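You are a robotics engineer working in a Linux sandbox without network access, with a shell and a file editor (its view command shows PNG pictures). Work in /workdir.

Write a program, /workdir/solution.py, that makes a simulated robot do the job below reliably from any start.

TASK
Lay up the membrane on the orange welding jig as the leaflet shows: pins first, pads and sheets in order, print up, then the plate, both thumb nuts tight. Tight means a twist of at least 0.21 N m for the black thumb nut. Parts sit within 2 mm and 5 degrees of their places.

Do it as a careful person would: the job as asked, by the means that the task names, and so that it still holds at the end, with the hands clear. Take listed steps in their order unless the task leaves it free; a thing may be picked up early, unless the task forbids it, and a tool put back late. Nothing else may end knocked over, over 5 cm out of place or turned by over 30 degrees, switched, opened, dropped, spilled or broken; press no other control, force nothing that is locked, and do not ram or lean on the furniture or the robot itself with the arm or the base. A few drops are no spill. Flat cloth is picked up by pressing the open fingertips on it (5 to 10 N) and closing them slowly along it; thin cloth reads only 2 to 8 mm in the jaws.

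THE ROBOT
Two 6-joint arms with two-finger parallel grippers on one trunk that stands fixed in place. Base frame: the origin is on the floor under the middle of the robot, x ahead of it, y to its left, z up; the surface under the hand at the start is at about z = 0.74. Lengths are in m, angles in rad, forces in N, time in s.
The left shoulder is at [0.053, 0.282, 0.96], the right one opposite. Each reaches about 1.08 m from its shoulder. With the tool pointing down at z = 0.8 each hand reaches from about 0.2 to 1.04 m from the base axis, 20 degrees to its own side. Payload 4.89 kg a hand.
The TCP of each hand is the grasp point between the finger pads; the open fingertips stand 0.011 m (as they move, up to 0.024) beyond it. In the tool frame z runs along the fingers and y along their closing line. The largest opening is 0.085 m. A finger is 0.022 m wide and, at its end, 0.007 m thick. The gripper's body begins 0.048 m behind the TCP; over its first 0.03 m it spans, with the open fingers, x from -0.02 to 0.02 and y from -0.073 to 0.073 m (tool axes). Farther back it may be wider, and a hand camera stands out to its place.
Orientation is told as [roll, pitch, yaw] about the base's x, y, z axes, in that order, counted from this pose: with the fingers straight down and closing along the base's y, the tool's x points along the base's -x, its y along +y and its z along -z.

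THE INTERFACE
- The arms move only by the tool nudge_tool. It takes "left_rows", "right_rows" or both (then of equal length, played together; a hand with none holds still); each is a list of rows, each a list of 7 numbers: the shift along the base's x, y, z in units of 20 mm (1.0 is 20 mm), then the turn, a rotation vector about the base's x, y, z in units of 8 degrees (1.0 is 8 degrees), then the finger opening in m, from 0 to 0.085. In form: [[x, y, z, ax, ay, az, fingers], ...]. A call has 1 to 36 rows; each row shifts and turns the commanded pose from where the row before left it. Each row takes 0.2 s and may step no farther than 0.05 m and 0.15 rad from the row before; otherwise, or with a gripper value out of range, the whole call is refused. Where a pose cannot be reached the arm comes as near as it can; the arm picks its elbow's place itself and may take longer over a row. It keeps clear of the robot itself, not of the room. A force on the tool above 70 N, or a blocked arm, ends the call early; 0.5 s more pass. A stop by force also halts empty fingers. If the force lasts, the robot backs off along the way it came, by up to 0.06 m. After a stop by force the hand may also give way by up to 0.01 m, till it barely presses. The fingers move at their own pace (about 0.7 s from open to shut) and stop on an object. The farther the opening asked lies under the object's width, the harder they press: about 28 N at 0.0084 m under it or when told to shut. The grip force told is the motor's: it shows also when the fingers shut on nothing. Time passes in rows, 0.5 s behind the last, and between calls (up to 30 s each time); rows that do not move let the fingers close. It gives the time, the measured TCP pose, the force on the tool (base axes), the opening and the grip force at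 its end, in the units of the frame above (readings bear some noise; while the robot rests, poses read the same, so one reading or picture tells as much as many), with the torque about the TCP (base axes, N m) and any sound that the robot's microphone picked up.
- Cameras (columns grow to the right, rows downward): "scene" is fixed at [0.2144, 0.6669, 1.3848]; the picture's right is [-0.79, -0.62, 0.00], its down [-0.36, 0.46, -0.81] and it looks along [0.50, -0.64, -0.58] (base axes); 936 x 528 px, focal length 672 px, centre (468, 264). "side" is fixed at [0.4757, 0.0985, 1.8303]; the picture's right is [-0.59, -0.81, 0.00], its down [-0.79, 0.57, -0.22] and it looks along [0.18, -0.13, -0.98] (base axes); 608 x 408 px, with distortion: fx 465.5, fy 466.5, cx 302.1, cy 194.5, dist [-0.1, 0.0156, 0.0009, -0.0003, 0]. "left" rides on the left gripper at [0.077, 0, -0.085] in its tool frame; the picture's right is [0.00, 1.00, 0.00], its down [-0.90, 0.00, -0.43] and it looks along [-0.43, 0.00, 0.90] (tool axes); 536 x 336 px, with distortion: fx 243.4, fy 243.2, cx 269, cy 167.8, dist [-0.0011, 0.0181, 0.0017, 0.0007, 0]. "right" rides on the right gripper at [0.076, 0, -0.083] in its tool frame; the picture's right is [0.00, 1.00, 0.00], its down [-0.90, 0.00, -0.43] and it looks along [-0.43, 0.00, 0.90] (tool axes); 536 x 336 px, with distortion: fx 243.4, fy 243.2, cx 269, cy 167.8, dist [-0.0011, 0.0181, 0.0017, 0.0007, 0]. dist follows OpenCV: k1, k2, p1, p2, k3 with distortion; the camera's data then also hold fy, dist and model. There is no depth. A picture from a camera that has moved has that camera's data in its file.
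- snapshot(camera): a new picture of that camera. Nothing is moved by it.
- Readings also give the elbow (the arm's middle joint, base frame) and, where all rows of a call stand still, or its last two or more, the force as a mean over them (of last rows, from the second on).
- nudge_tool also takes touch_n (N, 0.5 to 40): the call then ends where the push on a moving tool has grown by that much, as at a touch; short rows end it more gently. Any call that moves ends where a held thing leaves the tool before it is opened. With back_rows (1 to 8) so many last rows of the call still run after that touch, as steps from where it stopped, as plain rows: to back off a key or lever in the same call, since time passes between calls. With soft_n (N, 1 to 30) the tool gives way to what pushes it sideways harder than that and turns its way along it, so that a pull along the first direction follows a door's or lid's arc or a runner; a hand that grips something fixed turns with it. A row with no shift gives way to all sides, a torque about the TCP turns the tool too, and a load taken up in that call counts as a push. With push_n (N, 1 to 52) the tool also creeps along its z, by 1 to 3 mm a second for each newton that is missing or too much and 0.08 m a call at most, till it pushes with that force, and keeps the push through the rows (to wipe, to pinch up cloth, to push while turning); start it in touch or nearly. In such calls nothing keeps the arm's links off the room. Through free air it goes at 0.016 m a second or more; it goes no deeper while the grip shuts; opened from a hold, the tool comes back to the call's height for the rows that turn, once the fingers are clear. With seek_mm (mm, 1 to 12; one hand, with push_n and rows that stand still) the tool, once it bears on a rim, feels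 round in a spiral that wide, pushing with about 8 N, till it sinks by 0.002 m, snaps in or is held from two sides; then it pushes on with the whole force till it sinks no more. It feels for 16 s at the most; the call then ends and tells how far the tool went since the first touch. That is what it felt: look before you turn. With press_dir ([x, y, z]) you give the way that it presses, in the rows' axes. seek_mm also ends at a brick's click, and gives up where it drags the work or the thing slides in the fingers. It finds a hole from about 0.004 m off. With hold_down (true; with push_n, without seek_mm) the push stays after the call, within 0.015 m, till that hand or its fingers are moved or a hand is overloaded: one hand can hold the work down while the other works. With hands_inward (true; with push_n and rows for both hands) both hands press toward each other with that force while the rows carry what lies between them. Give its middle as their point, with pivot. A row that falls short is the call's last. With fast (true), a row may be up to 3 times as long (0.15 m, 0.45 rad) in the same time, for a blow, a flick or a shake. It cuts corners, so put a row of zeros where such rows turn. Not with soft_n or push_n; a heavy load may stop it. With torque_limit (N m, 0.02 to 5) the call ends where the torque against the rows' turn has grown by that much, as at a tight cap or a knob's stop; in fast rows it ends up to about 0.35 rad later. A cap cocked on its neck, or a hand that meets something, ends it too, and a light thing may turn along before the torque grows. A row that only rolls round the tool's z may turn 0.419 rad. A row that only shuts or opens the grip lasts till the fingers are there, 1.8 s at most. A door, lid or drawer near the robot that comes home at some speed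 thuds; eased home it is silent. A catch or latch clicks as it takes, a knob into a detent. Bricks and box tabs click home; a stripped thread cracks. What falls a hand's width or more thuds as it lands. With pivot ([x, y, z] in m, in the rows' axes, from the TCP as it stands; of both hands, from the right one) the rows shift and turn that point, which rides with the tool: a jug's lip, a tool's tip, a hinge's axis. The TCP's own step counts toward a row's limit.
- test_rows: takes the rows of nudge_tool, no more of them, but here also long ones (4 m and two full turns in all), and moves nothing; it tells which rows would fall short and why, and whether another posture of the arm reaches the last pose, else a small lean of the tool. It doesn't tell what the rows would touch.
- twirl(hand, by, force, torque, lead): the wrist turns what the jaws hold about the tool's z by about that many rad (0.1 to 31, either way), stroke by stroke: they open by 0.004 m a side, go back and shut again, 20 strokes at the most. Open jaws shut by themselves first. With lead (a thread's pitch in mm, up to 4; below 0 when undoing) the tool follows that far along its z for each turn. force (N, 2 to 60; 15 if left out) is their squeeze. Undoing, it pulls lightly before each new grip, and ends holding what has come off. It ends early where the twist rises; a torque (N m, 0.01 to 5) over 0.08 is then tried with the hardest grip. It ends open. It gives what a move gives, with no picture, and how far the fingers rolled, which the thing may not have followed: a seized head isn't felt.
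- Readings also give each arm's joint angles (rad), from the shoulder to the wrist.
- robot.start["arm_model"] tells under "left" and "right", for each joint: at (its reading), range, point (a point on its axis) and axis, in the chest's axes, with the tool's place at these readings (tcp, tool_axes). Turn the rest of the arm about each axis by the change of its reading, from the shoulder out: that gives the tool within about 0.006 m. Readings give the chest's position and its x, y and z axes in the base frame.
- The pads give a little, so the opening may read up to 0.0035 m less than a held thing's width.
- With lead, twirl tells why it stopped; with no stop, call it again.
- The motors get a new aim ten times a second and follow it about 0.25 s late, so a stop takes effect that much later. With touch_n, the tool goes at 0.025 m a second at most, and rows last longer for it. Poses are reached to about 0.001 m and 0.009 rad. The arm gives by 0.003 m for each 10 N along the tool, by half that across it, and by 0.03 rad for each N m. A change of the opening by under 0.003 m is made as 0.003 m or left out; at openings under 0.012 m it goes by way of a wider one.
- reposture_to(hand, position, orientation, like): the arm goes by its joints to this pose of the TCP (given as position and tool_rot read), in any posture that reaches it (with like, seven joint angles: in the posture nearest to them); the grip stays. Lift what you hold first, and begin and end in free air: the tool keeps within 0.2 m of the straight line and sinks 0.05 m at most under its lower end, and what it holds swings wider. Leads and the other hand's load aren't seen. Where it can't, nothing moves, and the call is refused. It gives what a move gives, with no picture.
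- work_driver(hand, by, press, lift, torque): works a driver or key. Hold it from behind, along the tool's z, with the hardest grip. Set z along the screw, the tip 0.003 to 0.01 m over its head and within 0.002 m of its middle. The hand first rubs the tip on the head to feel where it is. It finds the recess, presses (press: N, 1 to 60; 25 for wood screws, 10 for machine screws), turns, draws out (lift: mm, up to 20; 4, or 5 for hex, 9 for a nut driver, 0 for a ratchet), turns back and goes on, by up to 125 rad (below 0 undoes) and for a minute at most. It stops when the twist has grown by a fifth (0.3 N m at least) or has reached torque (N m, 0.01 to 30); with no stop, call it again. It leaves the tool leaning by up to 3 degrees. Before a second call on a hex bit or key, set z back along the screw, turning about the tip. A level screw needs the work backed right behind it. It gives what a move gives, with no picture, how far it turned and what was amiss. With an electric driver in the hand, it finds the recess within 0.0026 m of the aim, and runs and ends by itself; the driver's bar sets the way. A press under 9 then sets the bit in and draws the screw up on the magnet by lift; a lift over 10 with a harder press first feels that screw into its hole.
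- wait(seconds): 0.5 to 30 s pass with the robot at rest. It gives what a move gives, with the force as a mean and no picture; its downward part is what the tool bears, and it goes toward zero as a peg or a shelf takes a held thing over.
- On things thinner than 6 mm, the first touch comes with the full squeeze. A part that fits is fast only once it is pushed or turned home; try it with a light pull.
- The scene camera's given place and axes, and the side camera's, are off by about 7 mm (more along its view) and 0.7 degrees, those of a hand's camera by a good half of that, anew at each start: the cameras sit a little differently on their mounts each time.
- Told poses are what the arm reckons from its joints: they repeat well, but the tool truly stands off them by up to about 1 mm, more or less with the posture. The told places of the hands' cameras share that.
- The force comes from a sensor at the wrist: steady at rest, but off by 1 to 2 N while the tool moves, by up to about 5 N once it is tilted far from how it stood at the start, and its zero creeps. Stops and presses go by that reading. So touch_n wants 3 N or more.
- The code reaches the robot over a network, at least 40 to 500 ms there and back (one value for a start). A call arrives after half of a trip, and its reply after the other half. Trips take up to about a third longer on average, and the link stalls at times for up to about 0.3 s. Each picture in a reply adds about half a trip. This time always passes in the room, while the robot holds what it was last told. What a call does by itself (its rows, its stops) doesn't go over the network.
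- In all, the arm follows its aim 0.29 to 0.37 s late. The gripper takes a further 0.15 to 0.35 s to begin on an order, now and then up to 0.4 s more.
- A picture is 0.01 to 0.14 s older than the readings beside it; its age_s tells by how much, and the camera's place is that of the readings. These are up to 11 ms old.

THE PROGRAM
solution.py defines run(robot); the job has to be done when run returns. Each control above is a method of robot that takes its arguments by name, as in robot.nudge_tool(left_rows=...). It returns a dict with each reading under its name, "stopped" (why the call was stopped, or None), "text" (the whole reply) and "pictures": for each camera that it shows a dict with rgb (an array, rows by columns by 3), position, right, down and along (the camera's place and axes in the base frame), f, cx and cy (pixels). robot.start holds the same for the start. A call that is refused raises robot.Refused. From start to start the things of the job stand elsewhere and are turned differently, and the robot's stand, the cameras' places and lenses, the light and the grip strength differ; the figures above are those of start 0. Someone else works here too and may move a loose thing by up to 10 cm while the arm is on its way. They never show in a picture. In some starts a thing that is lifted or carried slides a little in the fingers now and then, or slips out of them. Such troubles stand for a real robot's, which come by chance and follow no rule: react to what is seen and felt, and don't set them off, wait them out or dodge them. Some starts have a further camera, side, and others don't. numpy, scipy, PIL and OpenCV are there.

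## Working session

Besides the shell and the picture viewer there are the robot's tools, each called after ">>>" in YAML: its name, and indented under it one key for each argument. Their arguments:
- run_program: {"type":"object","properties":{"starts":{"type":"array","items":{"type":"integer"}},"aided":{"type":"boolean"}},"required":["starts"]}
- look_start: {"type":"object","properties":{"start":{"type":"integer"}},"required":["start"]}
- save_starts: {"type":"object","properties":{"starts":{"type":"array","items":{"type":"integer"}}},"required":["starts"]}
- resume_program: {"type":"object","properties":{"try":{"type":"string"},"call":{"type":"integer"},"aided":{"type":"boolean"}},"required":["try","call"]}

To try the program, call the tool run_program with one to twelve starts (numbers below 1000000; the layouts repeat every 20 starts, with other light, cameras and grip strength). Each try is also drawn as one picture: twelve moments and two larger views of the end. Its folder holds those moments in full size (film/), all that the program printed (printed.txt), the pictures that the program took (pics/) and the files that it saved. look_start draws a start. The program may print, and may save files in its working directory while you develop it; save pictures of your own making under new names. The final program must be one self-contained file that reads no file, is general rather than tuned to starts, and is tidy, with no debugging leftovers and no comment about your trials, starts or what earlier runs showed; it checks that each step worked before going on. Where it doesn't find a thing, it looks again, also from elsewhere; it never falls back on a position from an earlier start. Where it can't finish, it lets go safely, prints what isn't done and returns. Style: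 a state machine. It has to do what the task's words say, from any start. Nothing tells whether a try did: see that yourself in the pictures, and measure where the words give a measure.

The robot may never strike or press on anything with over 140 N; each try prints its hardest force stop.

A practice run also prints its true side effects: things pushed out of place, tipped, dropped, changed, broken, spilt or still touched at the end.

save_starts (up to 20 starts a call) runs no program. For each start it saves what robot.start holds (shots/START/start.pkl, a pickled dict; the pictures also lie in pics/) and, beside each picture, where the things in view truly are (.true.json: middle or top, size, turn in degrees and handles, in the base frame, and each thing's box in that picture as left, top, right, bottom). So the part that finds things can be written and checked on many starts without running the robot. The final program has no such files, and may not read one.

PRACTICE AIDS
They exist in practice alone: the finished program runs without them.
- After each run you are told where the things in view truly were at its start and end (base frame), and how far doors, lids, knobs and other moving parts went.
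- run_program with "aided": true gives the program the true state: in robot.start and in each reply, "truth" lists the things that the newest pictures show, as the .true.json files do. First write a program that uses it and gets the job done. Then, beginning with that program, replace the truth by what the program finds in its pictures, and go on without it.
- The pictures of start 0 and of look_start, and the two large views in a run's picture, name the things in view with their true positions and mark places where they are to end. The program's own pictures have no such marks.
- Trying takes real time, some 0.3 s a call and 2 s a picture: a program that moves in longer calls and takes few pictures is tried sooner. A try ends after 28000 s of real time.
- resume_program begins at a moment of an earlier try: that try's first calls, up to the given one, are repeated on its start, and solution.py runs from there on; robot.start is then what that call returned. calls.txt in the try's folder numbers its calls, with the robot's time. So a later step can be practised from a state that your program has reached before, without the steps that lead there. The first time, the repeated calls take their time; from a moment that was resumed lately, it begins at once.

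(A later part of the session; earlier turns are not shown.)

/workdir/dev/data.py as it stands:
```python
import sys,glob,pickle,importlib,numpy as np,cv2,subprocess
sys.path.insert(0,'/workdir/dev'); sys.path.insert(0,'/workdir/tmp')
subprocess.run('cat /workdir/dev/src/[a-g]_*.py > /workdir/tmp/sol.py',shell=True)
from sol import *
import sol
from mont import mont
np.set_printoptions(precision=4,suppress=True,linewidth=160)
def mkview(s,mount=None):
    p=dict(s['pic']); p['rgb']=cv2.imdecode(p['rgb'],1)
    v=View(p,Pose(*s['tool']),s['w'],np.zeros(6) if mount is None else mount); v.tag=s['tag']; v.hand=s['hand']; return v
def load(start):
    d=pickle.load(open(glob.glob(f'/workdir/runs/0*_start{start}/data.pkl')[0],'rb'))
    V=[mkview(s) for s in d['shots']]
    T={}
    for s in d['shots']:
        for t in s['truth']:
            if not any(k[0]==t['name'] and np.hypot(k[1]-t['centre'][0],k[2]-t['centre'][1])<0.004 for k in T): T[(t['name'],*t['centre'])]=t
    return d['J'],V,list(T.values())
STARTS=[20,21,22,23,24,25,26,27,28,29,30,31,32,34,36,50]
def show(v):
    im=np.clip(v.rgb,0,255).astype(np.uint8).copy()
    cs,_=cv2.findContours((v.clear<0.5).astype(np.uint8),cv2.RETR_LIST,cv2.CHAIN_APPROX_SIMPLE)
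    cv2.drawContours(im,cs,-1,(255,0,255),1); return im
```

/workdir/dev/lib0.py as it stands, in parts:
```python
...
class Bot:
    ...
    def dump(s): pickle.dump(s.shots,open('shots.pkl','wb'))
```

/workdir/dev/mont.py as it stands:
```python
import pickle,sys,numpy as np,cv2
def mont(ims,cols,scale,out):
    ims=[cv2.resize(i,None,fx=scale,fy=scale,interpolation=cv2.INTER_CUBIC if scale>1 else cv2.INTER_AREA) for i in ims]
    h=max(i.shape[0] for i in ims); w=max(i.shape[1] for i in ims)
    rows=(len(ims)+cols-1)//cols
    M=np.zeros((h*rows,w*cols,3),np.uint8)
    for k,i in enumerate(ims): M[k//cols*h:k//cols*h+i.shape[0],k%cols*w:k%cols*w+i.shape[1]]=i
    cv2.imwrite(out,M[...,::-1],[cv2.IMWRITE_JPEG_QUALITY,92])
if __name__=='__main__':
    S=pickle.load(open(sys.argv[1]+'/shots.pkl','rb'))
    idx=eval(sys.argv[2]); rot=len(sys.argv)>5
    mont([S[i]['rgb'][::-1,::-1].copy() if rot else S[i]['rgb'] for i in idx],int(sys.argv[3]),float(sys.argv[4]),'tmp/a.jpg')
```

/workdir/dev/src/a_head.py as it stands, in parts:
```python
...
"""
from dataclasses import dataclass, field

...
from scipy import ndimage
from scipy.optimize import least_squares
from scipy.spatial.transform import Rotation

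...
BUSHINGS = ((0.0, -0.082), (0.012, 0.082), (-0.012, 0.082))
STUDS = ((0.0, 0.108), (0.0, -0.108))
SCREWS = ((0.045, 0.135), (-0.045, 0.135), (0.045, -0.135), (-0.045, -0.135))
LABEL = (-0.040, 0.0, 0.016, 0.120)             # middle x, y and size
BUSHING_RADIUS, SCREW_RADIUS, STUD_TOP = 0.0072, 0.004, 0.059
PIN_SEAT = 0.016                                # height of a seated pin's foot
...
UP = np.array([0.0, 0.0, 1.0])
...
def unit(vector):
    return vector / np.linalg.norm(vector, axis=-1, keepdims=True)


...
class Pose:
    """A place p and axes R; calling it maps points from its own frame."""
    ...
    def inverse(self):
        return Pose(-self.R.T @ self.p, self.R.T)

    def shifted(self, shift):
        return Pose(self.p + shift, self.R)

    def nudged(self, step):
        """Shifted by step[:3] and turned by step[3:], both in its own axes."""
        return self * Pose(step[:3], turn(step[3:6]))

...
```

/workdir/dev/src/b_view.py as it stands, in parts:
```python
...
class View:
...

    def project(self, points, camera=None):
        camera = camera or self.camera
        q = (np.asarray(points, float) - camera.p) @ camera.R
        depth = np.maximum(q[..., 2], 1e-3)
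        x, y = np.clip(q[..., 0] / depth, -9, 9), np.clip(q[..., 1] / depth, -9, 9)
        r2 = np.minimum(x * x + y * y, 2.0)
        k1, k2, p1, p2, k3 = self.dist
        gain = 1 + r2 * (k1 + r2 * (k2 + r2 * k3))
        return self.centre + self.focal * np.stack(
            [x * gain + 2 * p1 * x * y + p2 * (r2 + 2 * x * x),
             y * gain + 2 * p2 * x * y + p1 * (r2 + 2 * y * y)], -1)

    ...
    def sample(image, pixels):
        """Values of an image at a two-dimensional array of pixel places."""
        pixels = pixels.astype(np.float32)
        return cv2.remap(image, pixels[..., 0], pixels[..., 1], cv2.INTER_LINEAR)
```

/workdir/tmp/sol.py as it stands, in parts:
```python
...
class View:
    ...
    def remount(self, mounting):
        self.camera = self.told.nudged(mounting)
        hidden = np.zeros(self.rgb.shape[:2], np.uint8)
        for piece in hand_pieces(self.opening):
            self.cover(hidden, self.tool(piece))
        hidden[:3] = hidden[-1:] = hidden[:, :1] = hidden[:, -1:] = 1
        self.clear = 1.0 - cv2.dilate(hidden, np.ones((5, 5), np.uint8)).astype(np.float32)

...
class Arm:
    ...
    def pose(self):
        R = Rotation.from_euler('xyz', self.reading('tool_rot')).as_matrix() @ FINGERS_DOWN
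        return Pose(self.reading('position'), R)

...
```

```bash
cd /workdir; cat > dev/src/c_fit.py <<'E'


# ---------------------------------------------------------------- fitting outlines to pictures
# An outline is an array of rows [point, tangent]; seen from above, its inside lies on the left.

def ring(x, y, z, radius, count=14):
    angle = np.arange(count) * 2 * np.pi / count
    c, s, zero = np.cos(angle), np.sin(angle), np.zeros(count)
    return np.stack([x + radius * c, y + radius * s, z + zero, -s, c, zero], -1)


def rectangle(x, y, z, width, length, step=0.004):
    rows = []
    for tx, ty in ((0, 1), (-1, 0), (0, -1), (1, 0)):
        half = (length if ty else width) / 2 - 0.003
        for along in np.linspace(-half, half, int(2 * half / step) + 2):
            rows.append([x + ty * width / 2 + tx * along, y - tx * length / 2 + ty * along, z, tx, ty, 0])
    return np.array(rows)


def hole(outline):
    return outline * (1, 1, 1, -1, -1, -1)


def without_near_sides(outline, eye):
    """Only those top edges of a solid whose side faces are turned away from the eye."""
    return outline[np.sum((eye - outline[:, :3]) * np.cross(outline[:, 3:], UP), 1) < 0.004]


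def trace(view, inside, outline, pose, reach):
    """Where, within reach pixels of each point of the outline, the image inside falls off."""
    at = view.project(pose(outline[:, :3]))
    along = unit(view.project(pose(outline[:, :3] + 1e-4 * outline[:, 3:])) - at + 1e-9)
    out = along[:, ::-1] * (-1, 1)
    steps = np.arange(-reach - 3, reach + 3.1, 0.5)
    lines = at[:, None] + steps[:, None] * out[:, None]
    profile = sum(view.sample(inside, lines + k * along[:, None]) for k in (-1, 0, 1)) / 3
    fall = -ndimage.gaussian_filter1d(profile, 1.5, axis=1, order=1, mode='nearest')
    nearness = (abs(steps) <= reach) / (1 + 0.5 * (steps / reach) ** 2)
    best = np.clip(np.argmax(fall * nearness, 1), 1, len(steps) - 2)
    before, peak, after = (fall[np.arange(len(best)), best + k] for k in (-1, 0, 1))
    offset = steps[best] + np.clip((before - after) / np.minimum(before + after - 2 * peak, -1e-9), -2, 2) / 4
    seen = view.sample(view.clear, lines).min(1) > 0.99
    strength = np.where(seen & (peak > 0.9 * np.maximum(before, after)), np.clip(peak / 4 - 0.2, 0, 1), 0)
    return at + offset[:, None] * out, out, strength, seen


@dataclass
class Fit:
    pose: Pose
    mounting: np.ndarray        # what the cameras have to be nudged by
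    share: float                # how much of the outline in view lies on an edge
    count: int                  # how many of its points do


def fit_outline(sights, pose, spread, mounting_spread=(0,) * 6, reaches=(5, 3, 2, 2)):
    """Fit a pose to sights, each a view, its image of the inside and the outline that it shows.

    The spreads tell how far the pose (in its own axes) and the cameras may be off.
    """
    spread = np.r_[spread, mounting_spread].astype(float)
    free = np.flatnonzero(spread)
    change = np.zeros(12)

    def misses(change):
        moved = pose.nudged(change[:6])
        return np.concatenate([
            np.sum((view.project(moved(outline[:, :3]), view.camera.nudged(change[6:])) - edge[0]) * edge[1], 1)
            for (view, _, outline), edge in zip(sights, edges)])

    for reach in reaches:
        edges = [trace(view.nudged(change[6:]), inside, outline, pose.nudged(change[:6]), reach)
                 for view, inside, outline in sights]
        strength = np.concatenate([edge[2] for edge in edges])
        for scale in (reach, reach / 2, reach / 4, reach / 5):
            miss = misses(change)
            slopes = np.array([(misses(change + 1e-3 * spread * (np.arange(12) == k)) - miss) * 1e3 for k in free])
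            weight = strength / (1 + (miss / scale) ** 2) ** 2
            normal = (slopes * weight) @ slopes.T + np.eye(len(free))
            pull = (slopes * weight) @ miss + change[free] / spread[free]
            change[free] -= np.linalg.solve(normal, pull) * spread[free]
    good = int(np.sum((abs(misses(change)) < 0.8) & (strength > 0.2)))
    seen = sum(edge[3].sum() for edge in edges)
    return Fit(pose.nudged(change[:6]), change[6:], good / max(seen, 1), good)
E
python3 - <<'E'
import re
p='/workdir/dev/src/b_view.py'
s=open(p).read()
s=s.replace('''    def project(self''','''    def nudged(self, change):
        other = copy(self)
        other.camera = self.camera.nudged(change)
        return other

    def project(self''')
open(p,'w').write(s)
p='/workdir/dev/src/a_head.py'
s=open(p).read()
s=s.replace("from dataclasses","from copy import copy\nfrom dataclasses").replace("from scipy.optimize import least_squares\n","")
open(p,'w').write(s)
E
cat > tmp/v3.py <<'E'
from data import *
def jig_outline(eye):
    o=[without_near_sides(rectangle(0,0,0.012,0.11,0.29),eye),hole(rectangle(-0.040,0,0.012,0.016,0.12))]
    o+=[hole(ring(x,y,0.0125,0.004,10)) for x,y in SCREWS]
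    return o
res={}
for s in STARTS:
    J,V,T=load(s)
    for h in ('left','right'):
        W=[v for v in V if v.hand==h and v.tag=='cal']
        P=Pose(J)
        S=[(v,v.rgb[...,0]-v.rgb[...,1],np.vstack(jig_outline(P.inverse()(v.camera.p)))) for v in W]
        f=fit_outline(S,P,(.01,.01,0,0,0,.05),(.004,)*3+(.01,)*3,reaches=(12,8,4,2,2))
        print(s,h,((f.pose.p-J)*1000).round(2),round(np.degrees(f.pose.yaw),2),(f.mounting*1000).round(1),round(f.share,2),f.count)
        for v,ins,_ in S:
            v2=v.nudged(f.mounting)
            for k,o in enumerate(jig_outline(P.inverse()(v.camera.p))):
                q,n,st,seen=trace(v2,ins,o,f.pose,2.5)
                d=np.sum((q-v2.project(f.pose(o[:,:3])))*n,1)
                outw=np.cross(o[:,3:],UP); gain=np.sum((v2.project(f.pose(o[:,:3]+0.001*outw))-v2.project(f.pose(o[:,:3])))*n,1)
                for i in np.flatnonzero(st>0.5): res.setdefault((min(k,2),tuple(outw[i,:2].round()+0.0) if k<2 else 0),[]).append((d[i],d[i]/gain[i]))
for k,a in res.items():
    a=np.array(a); print(k,len(a),np.median(a,0).round(2),(1.48*np.median(abs(a-np.median(a,0)),0)).round(2))
E
tmp/py tmp/v3.py
```

```text
20 left [-0.82 -0.24  0.  ] -0.14 [ 2.4  0.2  2.4 -0.2  2.8  3.3] 0.96 1229
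20 right [-0.46  0.17  0.  ] 0.17 [-4.9 -2.3 -3.2 -5.8  6.4 -2.4] 0.96 1263
21 left [ 0.65 -0.58  0.  ] -0.18 [1.8 2.1 0.6 6.3 1.1 7.6] 0.96 1253
21 right [0.21 0.57 0.  ] 0.03 [-0.7 -1.8 -6.8  3.2  3.4  2.4] 0.96 1258
22 left [ 0.07 -0.09  0.  ] -0.3 [  3.7   2.6   3.3  -1.2 -12.1  -1.4] 0.95 1253
22 right [0.11 1.38 0.  ] -0.03 [ 1.7 -0.4  7.5  1.4 -2.8 -1. ] 0.95 1179
23 left [-0.52 -0.46  0.  ] -0.08 [-3.1 -2.2  0.6  2.  -4.4 -6.7] 0.98 1224
23 right [-0.08 -1.56  0.  ] -0.03 [ 1.2 -1.9 -3.5 -2.1  0.4 -6. ] 0.92 1209
24 left [-0.81  0.44  0.  ] -0.26 [ 0.7 -1.7  3.9 -0.8 -2.4  6.2] 0.96 1187
24 right [0.5  0.79 0.  ] 0.11 [ 0.8 -1.4 -2.7  5.5 -0.7 -6.7] 0.97 1217
25 left [-0.14  1.11  0.  ] 0.05 [ 1.6 -0.4 -2.4  0.9 -4.1 -4.1] 0.96 1243
25 right [-1.05  0.25  0.  ] 0.21 [ 1.4 -3.  -4.2  2.6  2.5 -5.3] 0.97 1217
26 left [0.46 0.17 0.  ] -0.12 [ 0.1  0.8  1.6  4.9 -1.8  4.2] 0.96 1232
26 right [0.36 0.37 0.  ] 0.04 [-2.6  1.8 -8.6  5.2  2.5  2.9] 0.96 1275
27 left [ 0.23 -0.54  0.  ] -0.2 [  2.2   0.1 -10.7  -5.1   7.1  -2.8] 0.96 1276
27 right [0.84 0.75 0.  ] -0.06 [ 1.1  0.1  2.4 12.4  0.6 -0. ] 0.97 1198
28 left [ 0.1  -0.27  0.  ] 0.07 [-3.7  0.1  2.6  2.4 -2.  -5.5] 0.96 1205
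28 right [0.9  0.45 0.  ] 0.04 [ 2.3  1.2 -3.   3.4  4.8 -0.3] 0.95 1254
29 left [ 0.8  -0.01  0.  ] -0.12 [-1.6  2.1 -5.2 -3.3  0.2  4.4] 0.97 1277
29 right [-0.06  1.02  0.  ] 0.11 [ 2.5  1.7  6.1 -2.  -4.2  3.5] 0.95 1187
30 left [0.54 0.27 0.  ] 0.01 [-1.8 -0.8  0.4  3.1  5.9  2.3] 0.97 1233
30 right [-0.29  0.65  0.  ] 0.07 [ 0.1  3.4  1.9 -2.   6.9  3.2] 0.99 1158
31 left [0.22 1.52 0.  ] -0.03 [-1.6  1.8  3.1 -2.9  2.1 -2.8] 0.94 1244
31 right [-0.67  0.56  0.  ] -0.1 [-6.3  4.3 -3.   9.9  2.6  5.8] 0.96 1261
32 left [-0.58 -0.13  0.  ] 0.04 [ -0.3  -0.  -10.4  -2.2  -1.6   5.5] 0.97 1287
32 right [-0.35 -0.05  0.  ] -0.16 [-0.2  2.9 -1.2 -2.   3.3  9. ] 0.96 1274
34 left [-0.85  0.72  0.  ] -0.19 [ 4.1 -0.2 -6.2 -1.9  3.9  2.9] 0.96 1275
34 right [-1.33 -0.09  0.  ] 0.14 [ 0.6 -0.2  3.4 -4.   5.6 -1.1] 0.96 1239
36 left [-0.2  -0.09  0.  ] -0.04 [ 2.   1.1 -4.5 -1.1  0.2 -8.5] 0.96 1264
36 right [-0.62  0.38  0.  ] 0.07 [ 1.8  2.3 -0.3  2.8 -0.5  7.8] 0.96 1263
50 left [-0.03  1.34  0.  ] 0.07 [-3.9  0.8 -8.6  4.6  0.8 -2. ] 0.97 1284
50 right [-1.67  0.27  0.  ] 0.11 [-3.3  2.  -1.2  5.3 -7.7  2.8] 0.96 1210
(0, (np.float64(1.0), np.float64(0.0))) 10840 [-0.05 -0.05] [0.13 0.13]
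(0, (np.float64(0.0), np.float64(1.0))) 2805 [0.05 0.04] [0.17 0.15]
(0, (np.float64(0.0), np.float64(-1.0))) 2727 [0.09 0.07] [0.23 0.2 ]
(1, (np.float64(-1.0), np.float64(0.0))) 4800 [-0.16 -0.16] [0.29 0.28]
(1, (np.float64(0.0), np.float64(-1.0))) 640 [-0.61 -0.61] [0.51 0.89]
(1, (np.float64(1.0), np.float64(0.0))) 4800 [-0.24 -0.23] [0.27 0.26]
(1, (np.float64(0.0), np.float64(1.0))) 640 [-0.37 -0.34] [0.59 0.79]
(2, 0) 5340 [0.35 0.33] [0.4  0.42]
(0, (np.float64(-1.0), np.float64(0.0))) 8338 [-0.09 -0.08] [0.19 0.18]
```

```bash
cd /workdir; sed -i 's/^LABEL = (-0.040, 0.0, 0.016, 0.120) /LABEL = (-0.040, 0.0, 0.0164, 0.121)/; s/BUSHING_RADIUS, SCREW_RADIUS, STUD_TOP = 0.0072, 0.004, 0.059/BUSHING_RADIUS, SCREW_RADIUS, STUD_TOP = 0.0072, 0.0037, 0.059/' dev/src/a_head.py
cat >> dev/data.py <<'E'
import os
def jig_outline(eye):
    o=[without_near_sides(rectangle(0,0,0.012,0.11,0.29),eye),hole(rectangle(-0.040,0,0.012,0.0164,0.121))]
    o+=[hole(ring(x,y,0.0125,0.0037,10)) for x,y in SCREWS]
    return np.vstack(o)
def loadc(start):
    J,V,T=load(start); fn=f'/workdir/tmp/cal_{start}.pkl'
    if not os.path.exists(fn):
        C={}
        for h in ('left','right'):
            W=[v for v in V if v.hand==h and v.tag=='cal']; P=Pose(J)
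            S=[(v,v.rgb[...,0]-v.rgb[...,1],jig_outline(P.inverse()(v.camera.p))) for v in W]
            f=fit_outline(S,P,(.01,.01,0,0,0,.05),(.004,)*3+(.01,)*3,reaches=(12,8,4,2,2))
            C[h]=(f.mounting,f.pose.p,f.pose.R)
        pickle.dump(C,open(fn,'wb'))
    C=pickle.load(open(fn,'rb'))
    for v in V: v.remount(C[v.hand][0]); v.jig=Pose(*C[v.hand][1:])
    return J,V,T
def ortho(v,pose,x,y,res):
    X,Y=np.meshgrid(np.arange(x[1],x[0],-res),np.arange(y[1],y[0],-res),indexing='ij')
    px=v.project(pose(np.stack([X,Y,0*X],-1)))
    return v.sample(v.rgb,px),v.sample(v.clear,px)
E
cat > tmp/v4.py <<'E'
from data import *
acc={}
for s in STARTS:
    J,V,T=loadc(s)
    for v in V:
        if v.tag!='cal': continue
        e=v.jig.inverse()(v.camera.p)
        if abs(e[0])>0.02: continue
        sg=int(np.sign(e[1]))
        for z in (0.028,0.059):
            im,c=ortho(v,v.jig.shifted((0,0,z)),(-.025,.025),(sg*0.097-.03,sg*0.097+.03),0.000125)
            acc.setdefault((sg,z),[]).append(im)
ims=[]
for (sg,z),a in acc.items():
    im=np.clip(np.mean(a,0),0,255).astype(np.uint8)
    def px(x,y): return (int((sg*0.097+.03-y)/0.000125),int((.025-x)/0.000125))
    for x,y in (BUSHINGS if z<0.03 else STUDS): cv2.circle(im,px(x,y),int((.0072 if z<0.03 else .004)/.000125),(0,255,255),1); cv2.drawMarker(im,px(x,y),(0,255,255),0,10)
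    ims.append(im)
mont(ims,4,0.8,'tmp/a.jpg')
E
tmp/py tmp/v4.py
```

```text
(no output)
```

View /workdir/tmp/a.jpg

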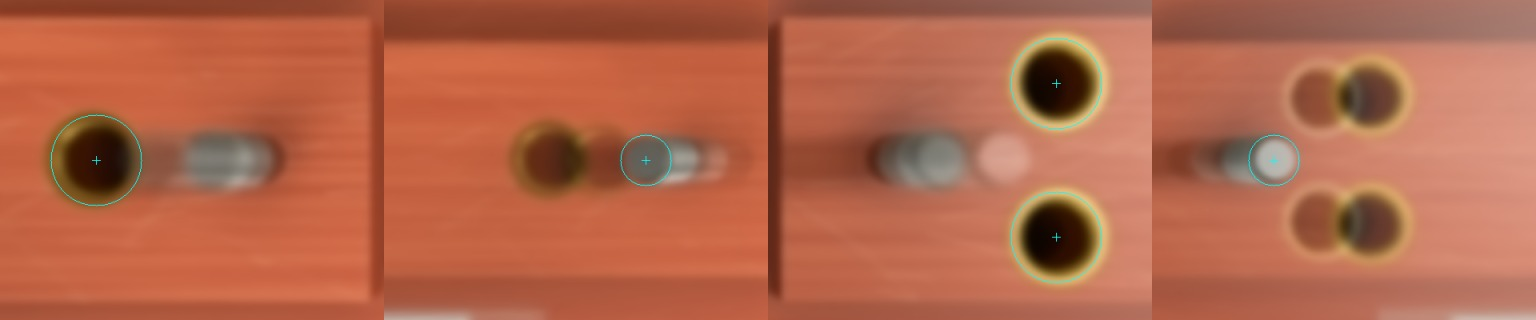

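```bash
cd /workdir; cat > tmp/v5.py <<'E'
from data import *
ims=[]
for s in eval(sys.argv[1]):
    J,V,T=loadc(s)
    for t in T:
        if 'pin' not in t['name']: continue
        c=np.array(t['centre']); c[2]=t['foot_top_z'][1]
        row=[]
        for v in V:
            im,cl=ortho(v,Pose(c+v.jig.p-J),(-.025,.025),(-.025,.025),0.0005)
            if cl[40:60,40:60].min()>0.9: row.append((np.linalg.norm(v.camera.p-c),im))
        row.sort(key=lambda r:r[0]); row=[np.clip(r[1]*1.3,0,255).astype(np.uint8) for r in row[:14]]
        ims+=row+[row[0]*0]*(14-len(row))
mont(ims,14,1,'tmp/a.jpg')
E
tmp/py tmp/v5.py "[21,22,26,27]"
```

```text
(no output)
```

View /workdir/tmp/a.jpg

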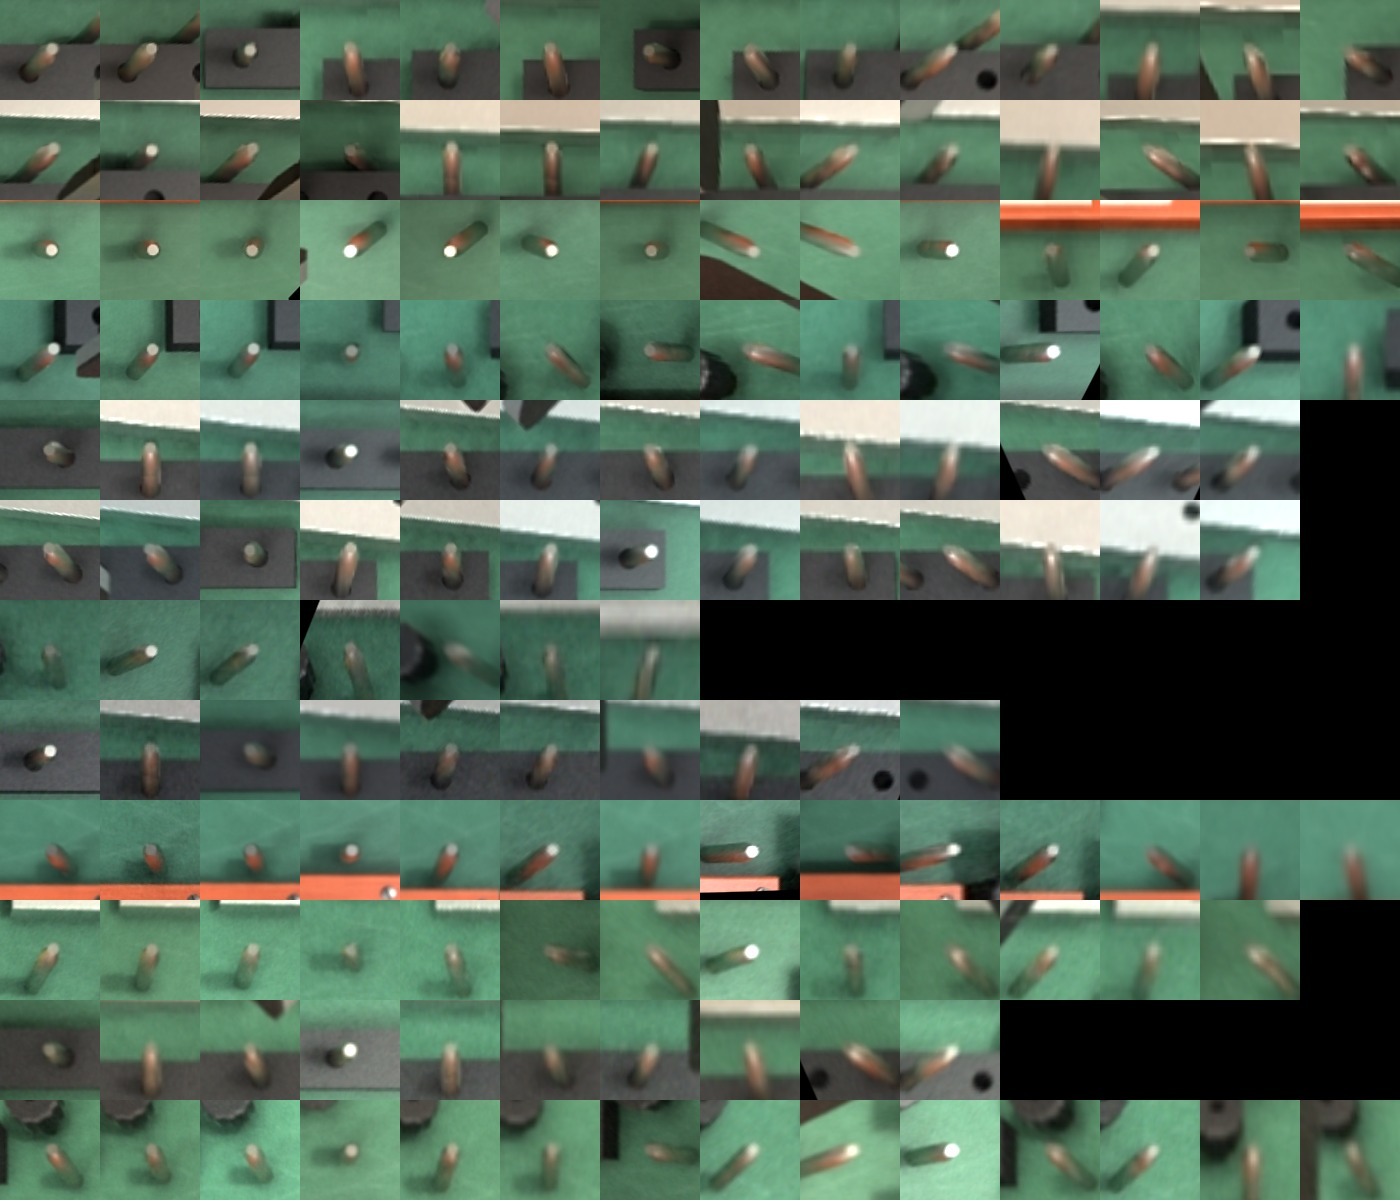

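```bash
cd /workdir; cat > tmp/v6.py <<'E'
from data import *
ims=[]
for s in eval(sys.argv[1]):
    J,V,T=loadc(s)
    A=0;W=1e-9
    for v in V:
        if v.tag=='first': continue
        P=Pose(J+(0,0,float(sys.argv[2])))
        im,cl=ortho(v,P,(-.3,.48),(-.52,.52),0.0014)
        X,Y=np.meshgrid(np.arange(.48,-.3,-.0014),np.arange(.52,-.52,-.0014),indexing='ij')
        d2=(X+J[0]-v.camera.p[0])**2+(Y+J[1]-v.camera.p[1])**2+(v.camera.p[2]-.74)**2
        w=cl/d2**4
        A=A+im*w[...,None];W=W+w
    ims.append(np.clip(A/W[...,None],0,255).astype(np.uint8))
    print(s,J,[ (t['centre'],t['yaw'],t['size']) for t in T if 'leaf' in t['name'] or 'rack' in t['name'] or 'holder' in t['name']])
print({t['name'] for t in T})
mont(ims,2,1,'tmp/a.jpg')
E
tmp/py tmp/v6.py "[25,26,36,28]" 0
```

```text
25 [0.72  0.067 0.74 ] [([1.048, -0.051, 0.873], -93.0, [0.42, 0.193, 0.265])]
26 [ 0.77  -0.033  0.74 ] [([1.114, -0.033, 0.873], -90.0, [0.42, 0.193, 0.265])]
36 [0.67  0.117 0.74 ] [([1.02, 0.084, 0.873], -90.0, [0.42, 0.193, 0.265])]
28 [ 0.62  -0.033  0.74 ] [([0.957, -0.044, 0.873], -92.0, [0.42, 0.193, 0.265])]
{'leaflet', 'black thumb nut', 'green circuit sheet', 'yellow spacer sheet', 'pressure plate', 'silicone pad', 'register pin', 'keycap', 'blue face sheet', 'white circuit sheet'}
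```

View /workdir/tmp/a.jpg

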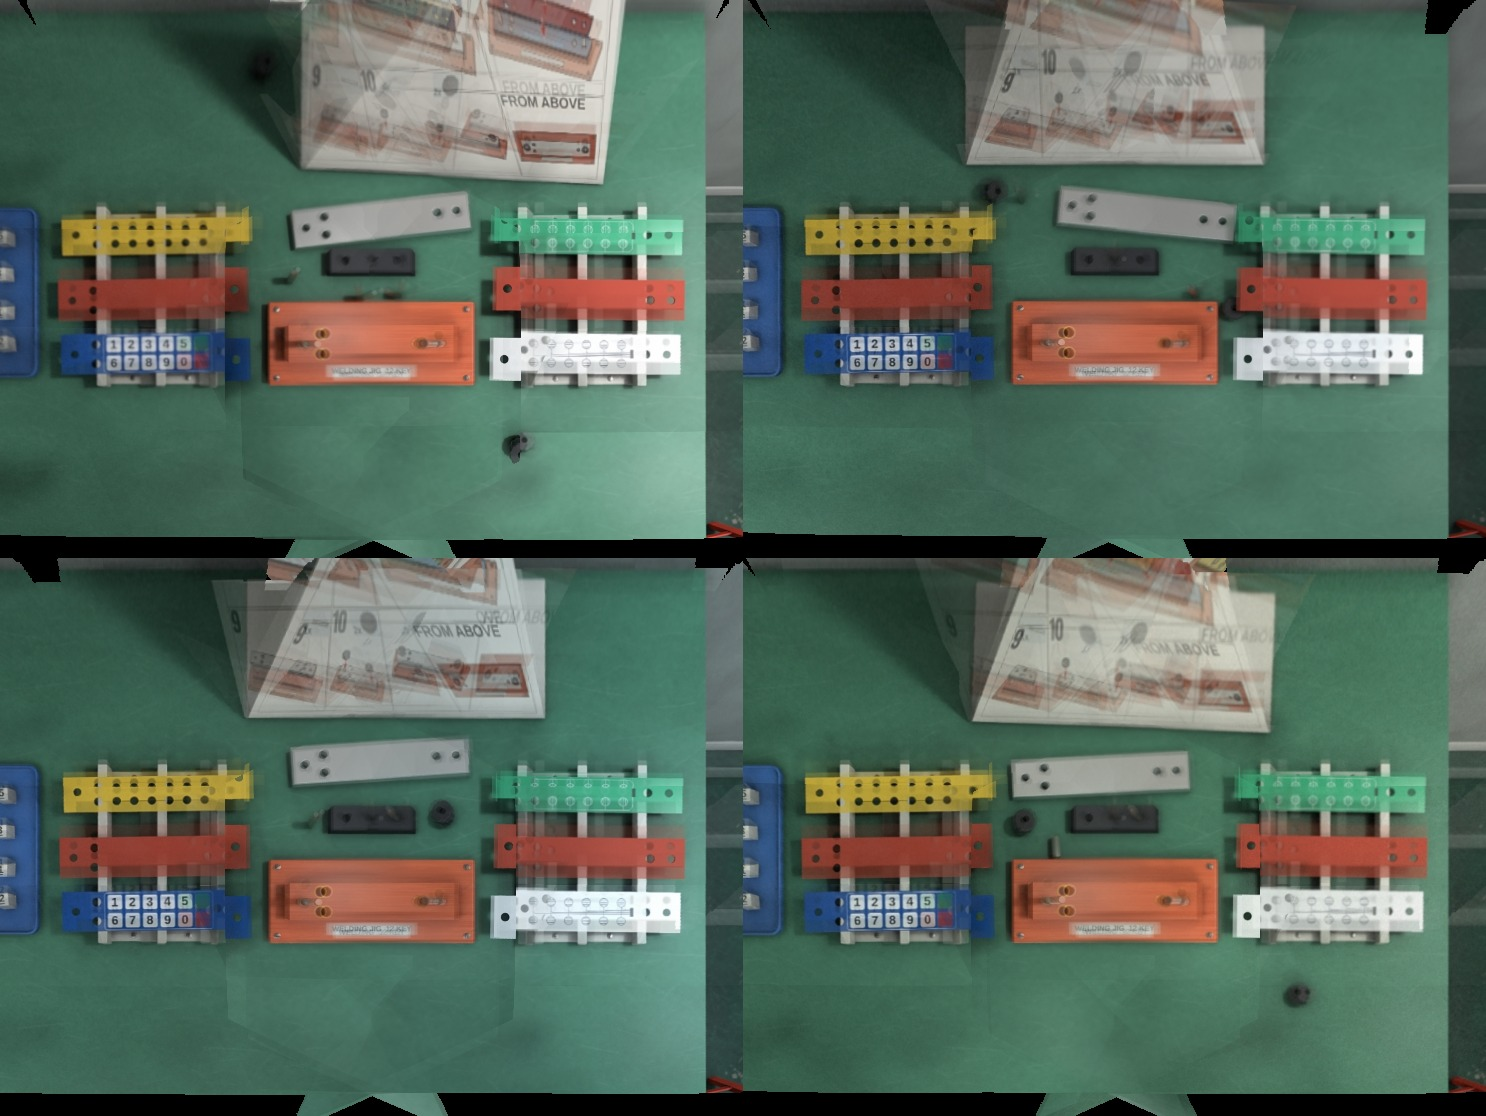

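```bash
cd /workdir; cat > tmp/v7.py <<'E'
from data import *
ims=[]
for s,nm in ((28,'pin'),(30,'pin'),(50,'pin'),(25,'nut'),(21,'nut'),(26,'nut')):
    J,V,T=loadc(s)
    for t in T:
        if nm not in t['name'] or (nm=='pin' and t['tilt']==0): continue
        c=np.array(t['centre']); c[2]=t['foot_top_z'][1]-(0.005 if nm=='pin' else 0)
        row=[]
        for v in V:
            im,cl=ortho(v,Pose(c+v.jig.p-J),(-.03,.03),(-.03,.03),0.0005)
            if cl[45:75,45:75].min()>0.9: row.append((np.linalg.norm(v.camera.p-c),im))
        row.sort(key=lambda r:r[0]); row=[np.clip(r[1]*1.3,0,255).astype(np.uint8) for r in row[:12]]
        ims+=row+[row[0]*0]*(12-len(row))
mont(ims,12,1,'tmp/a.jpg')
E
tmp/py tmp/v7.py
```

```text
(no output)
```

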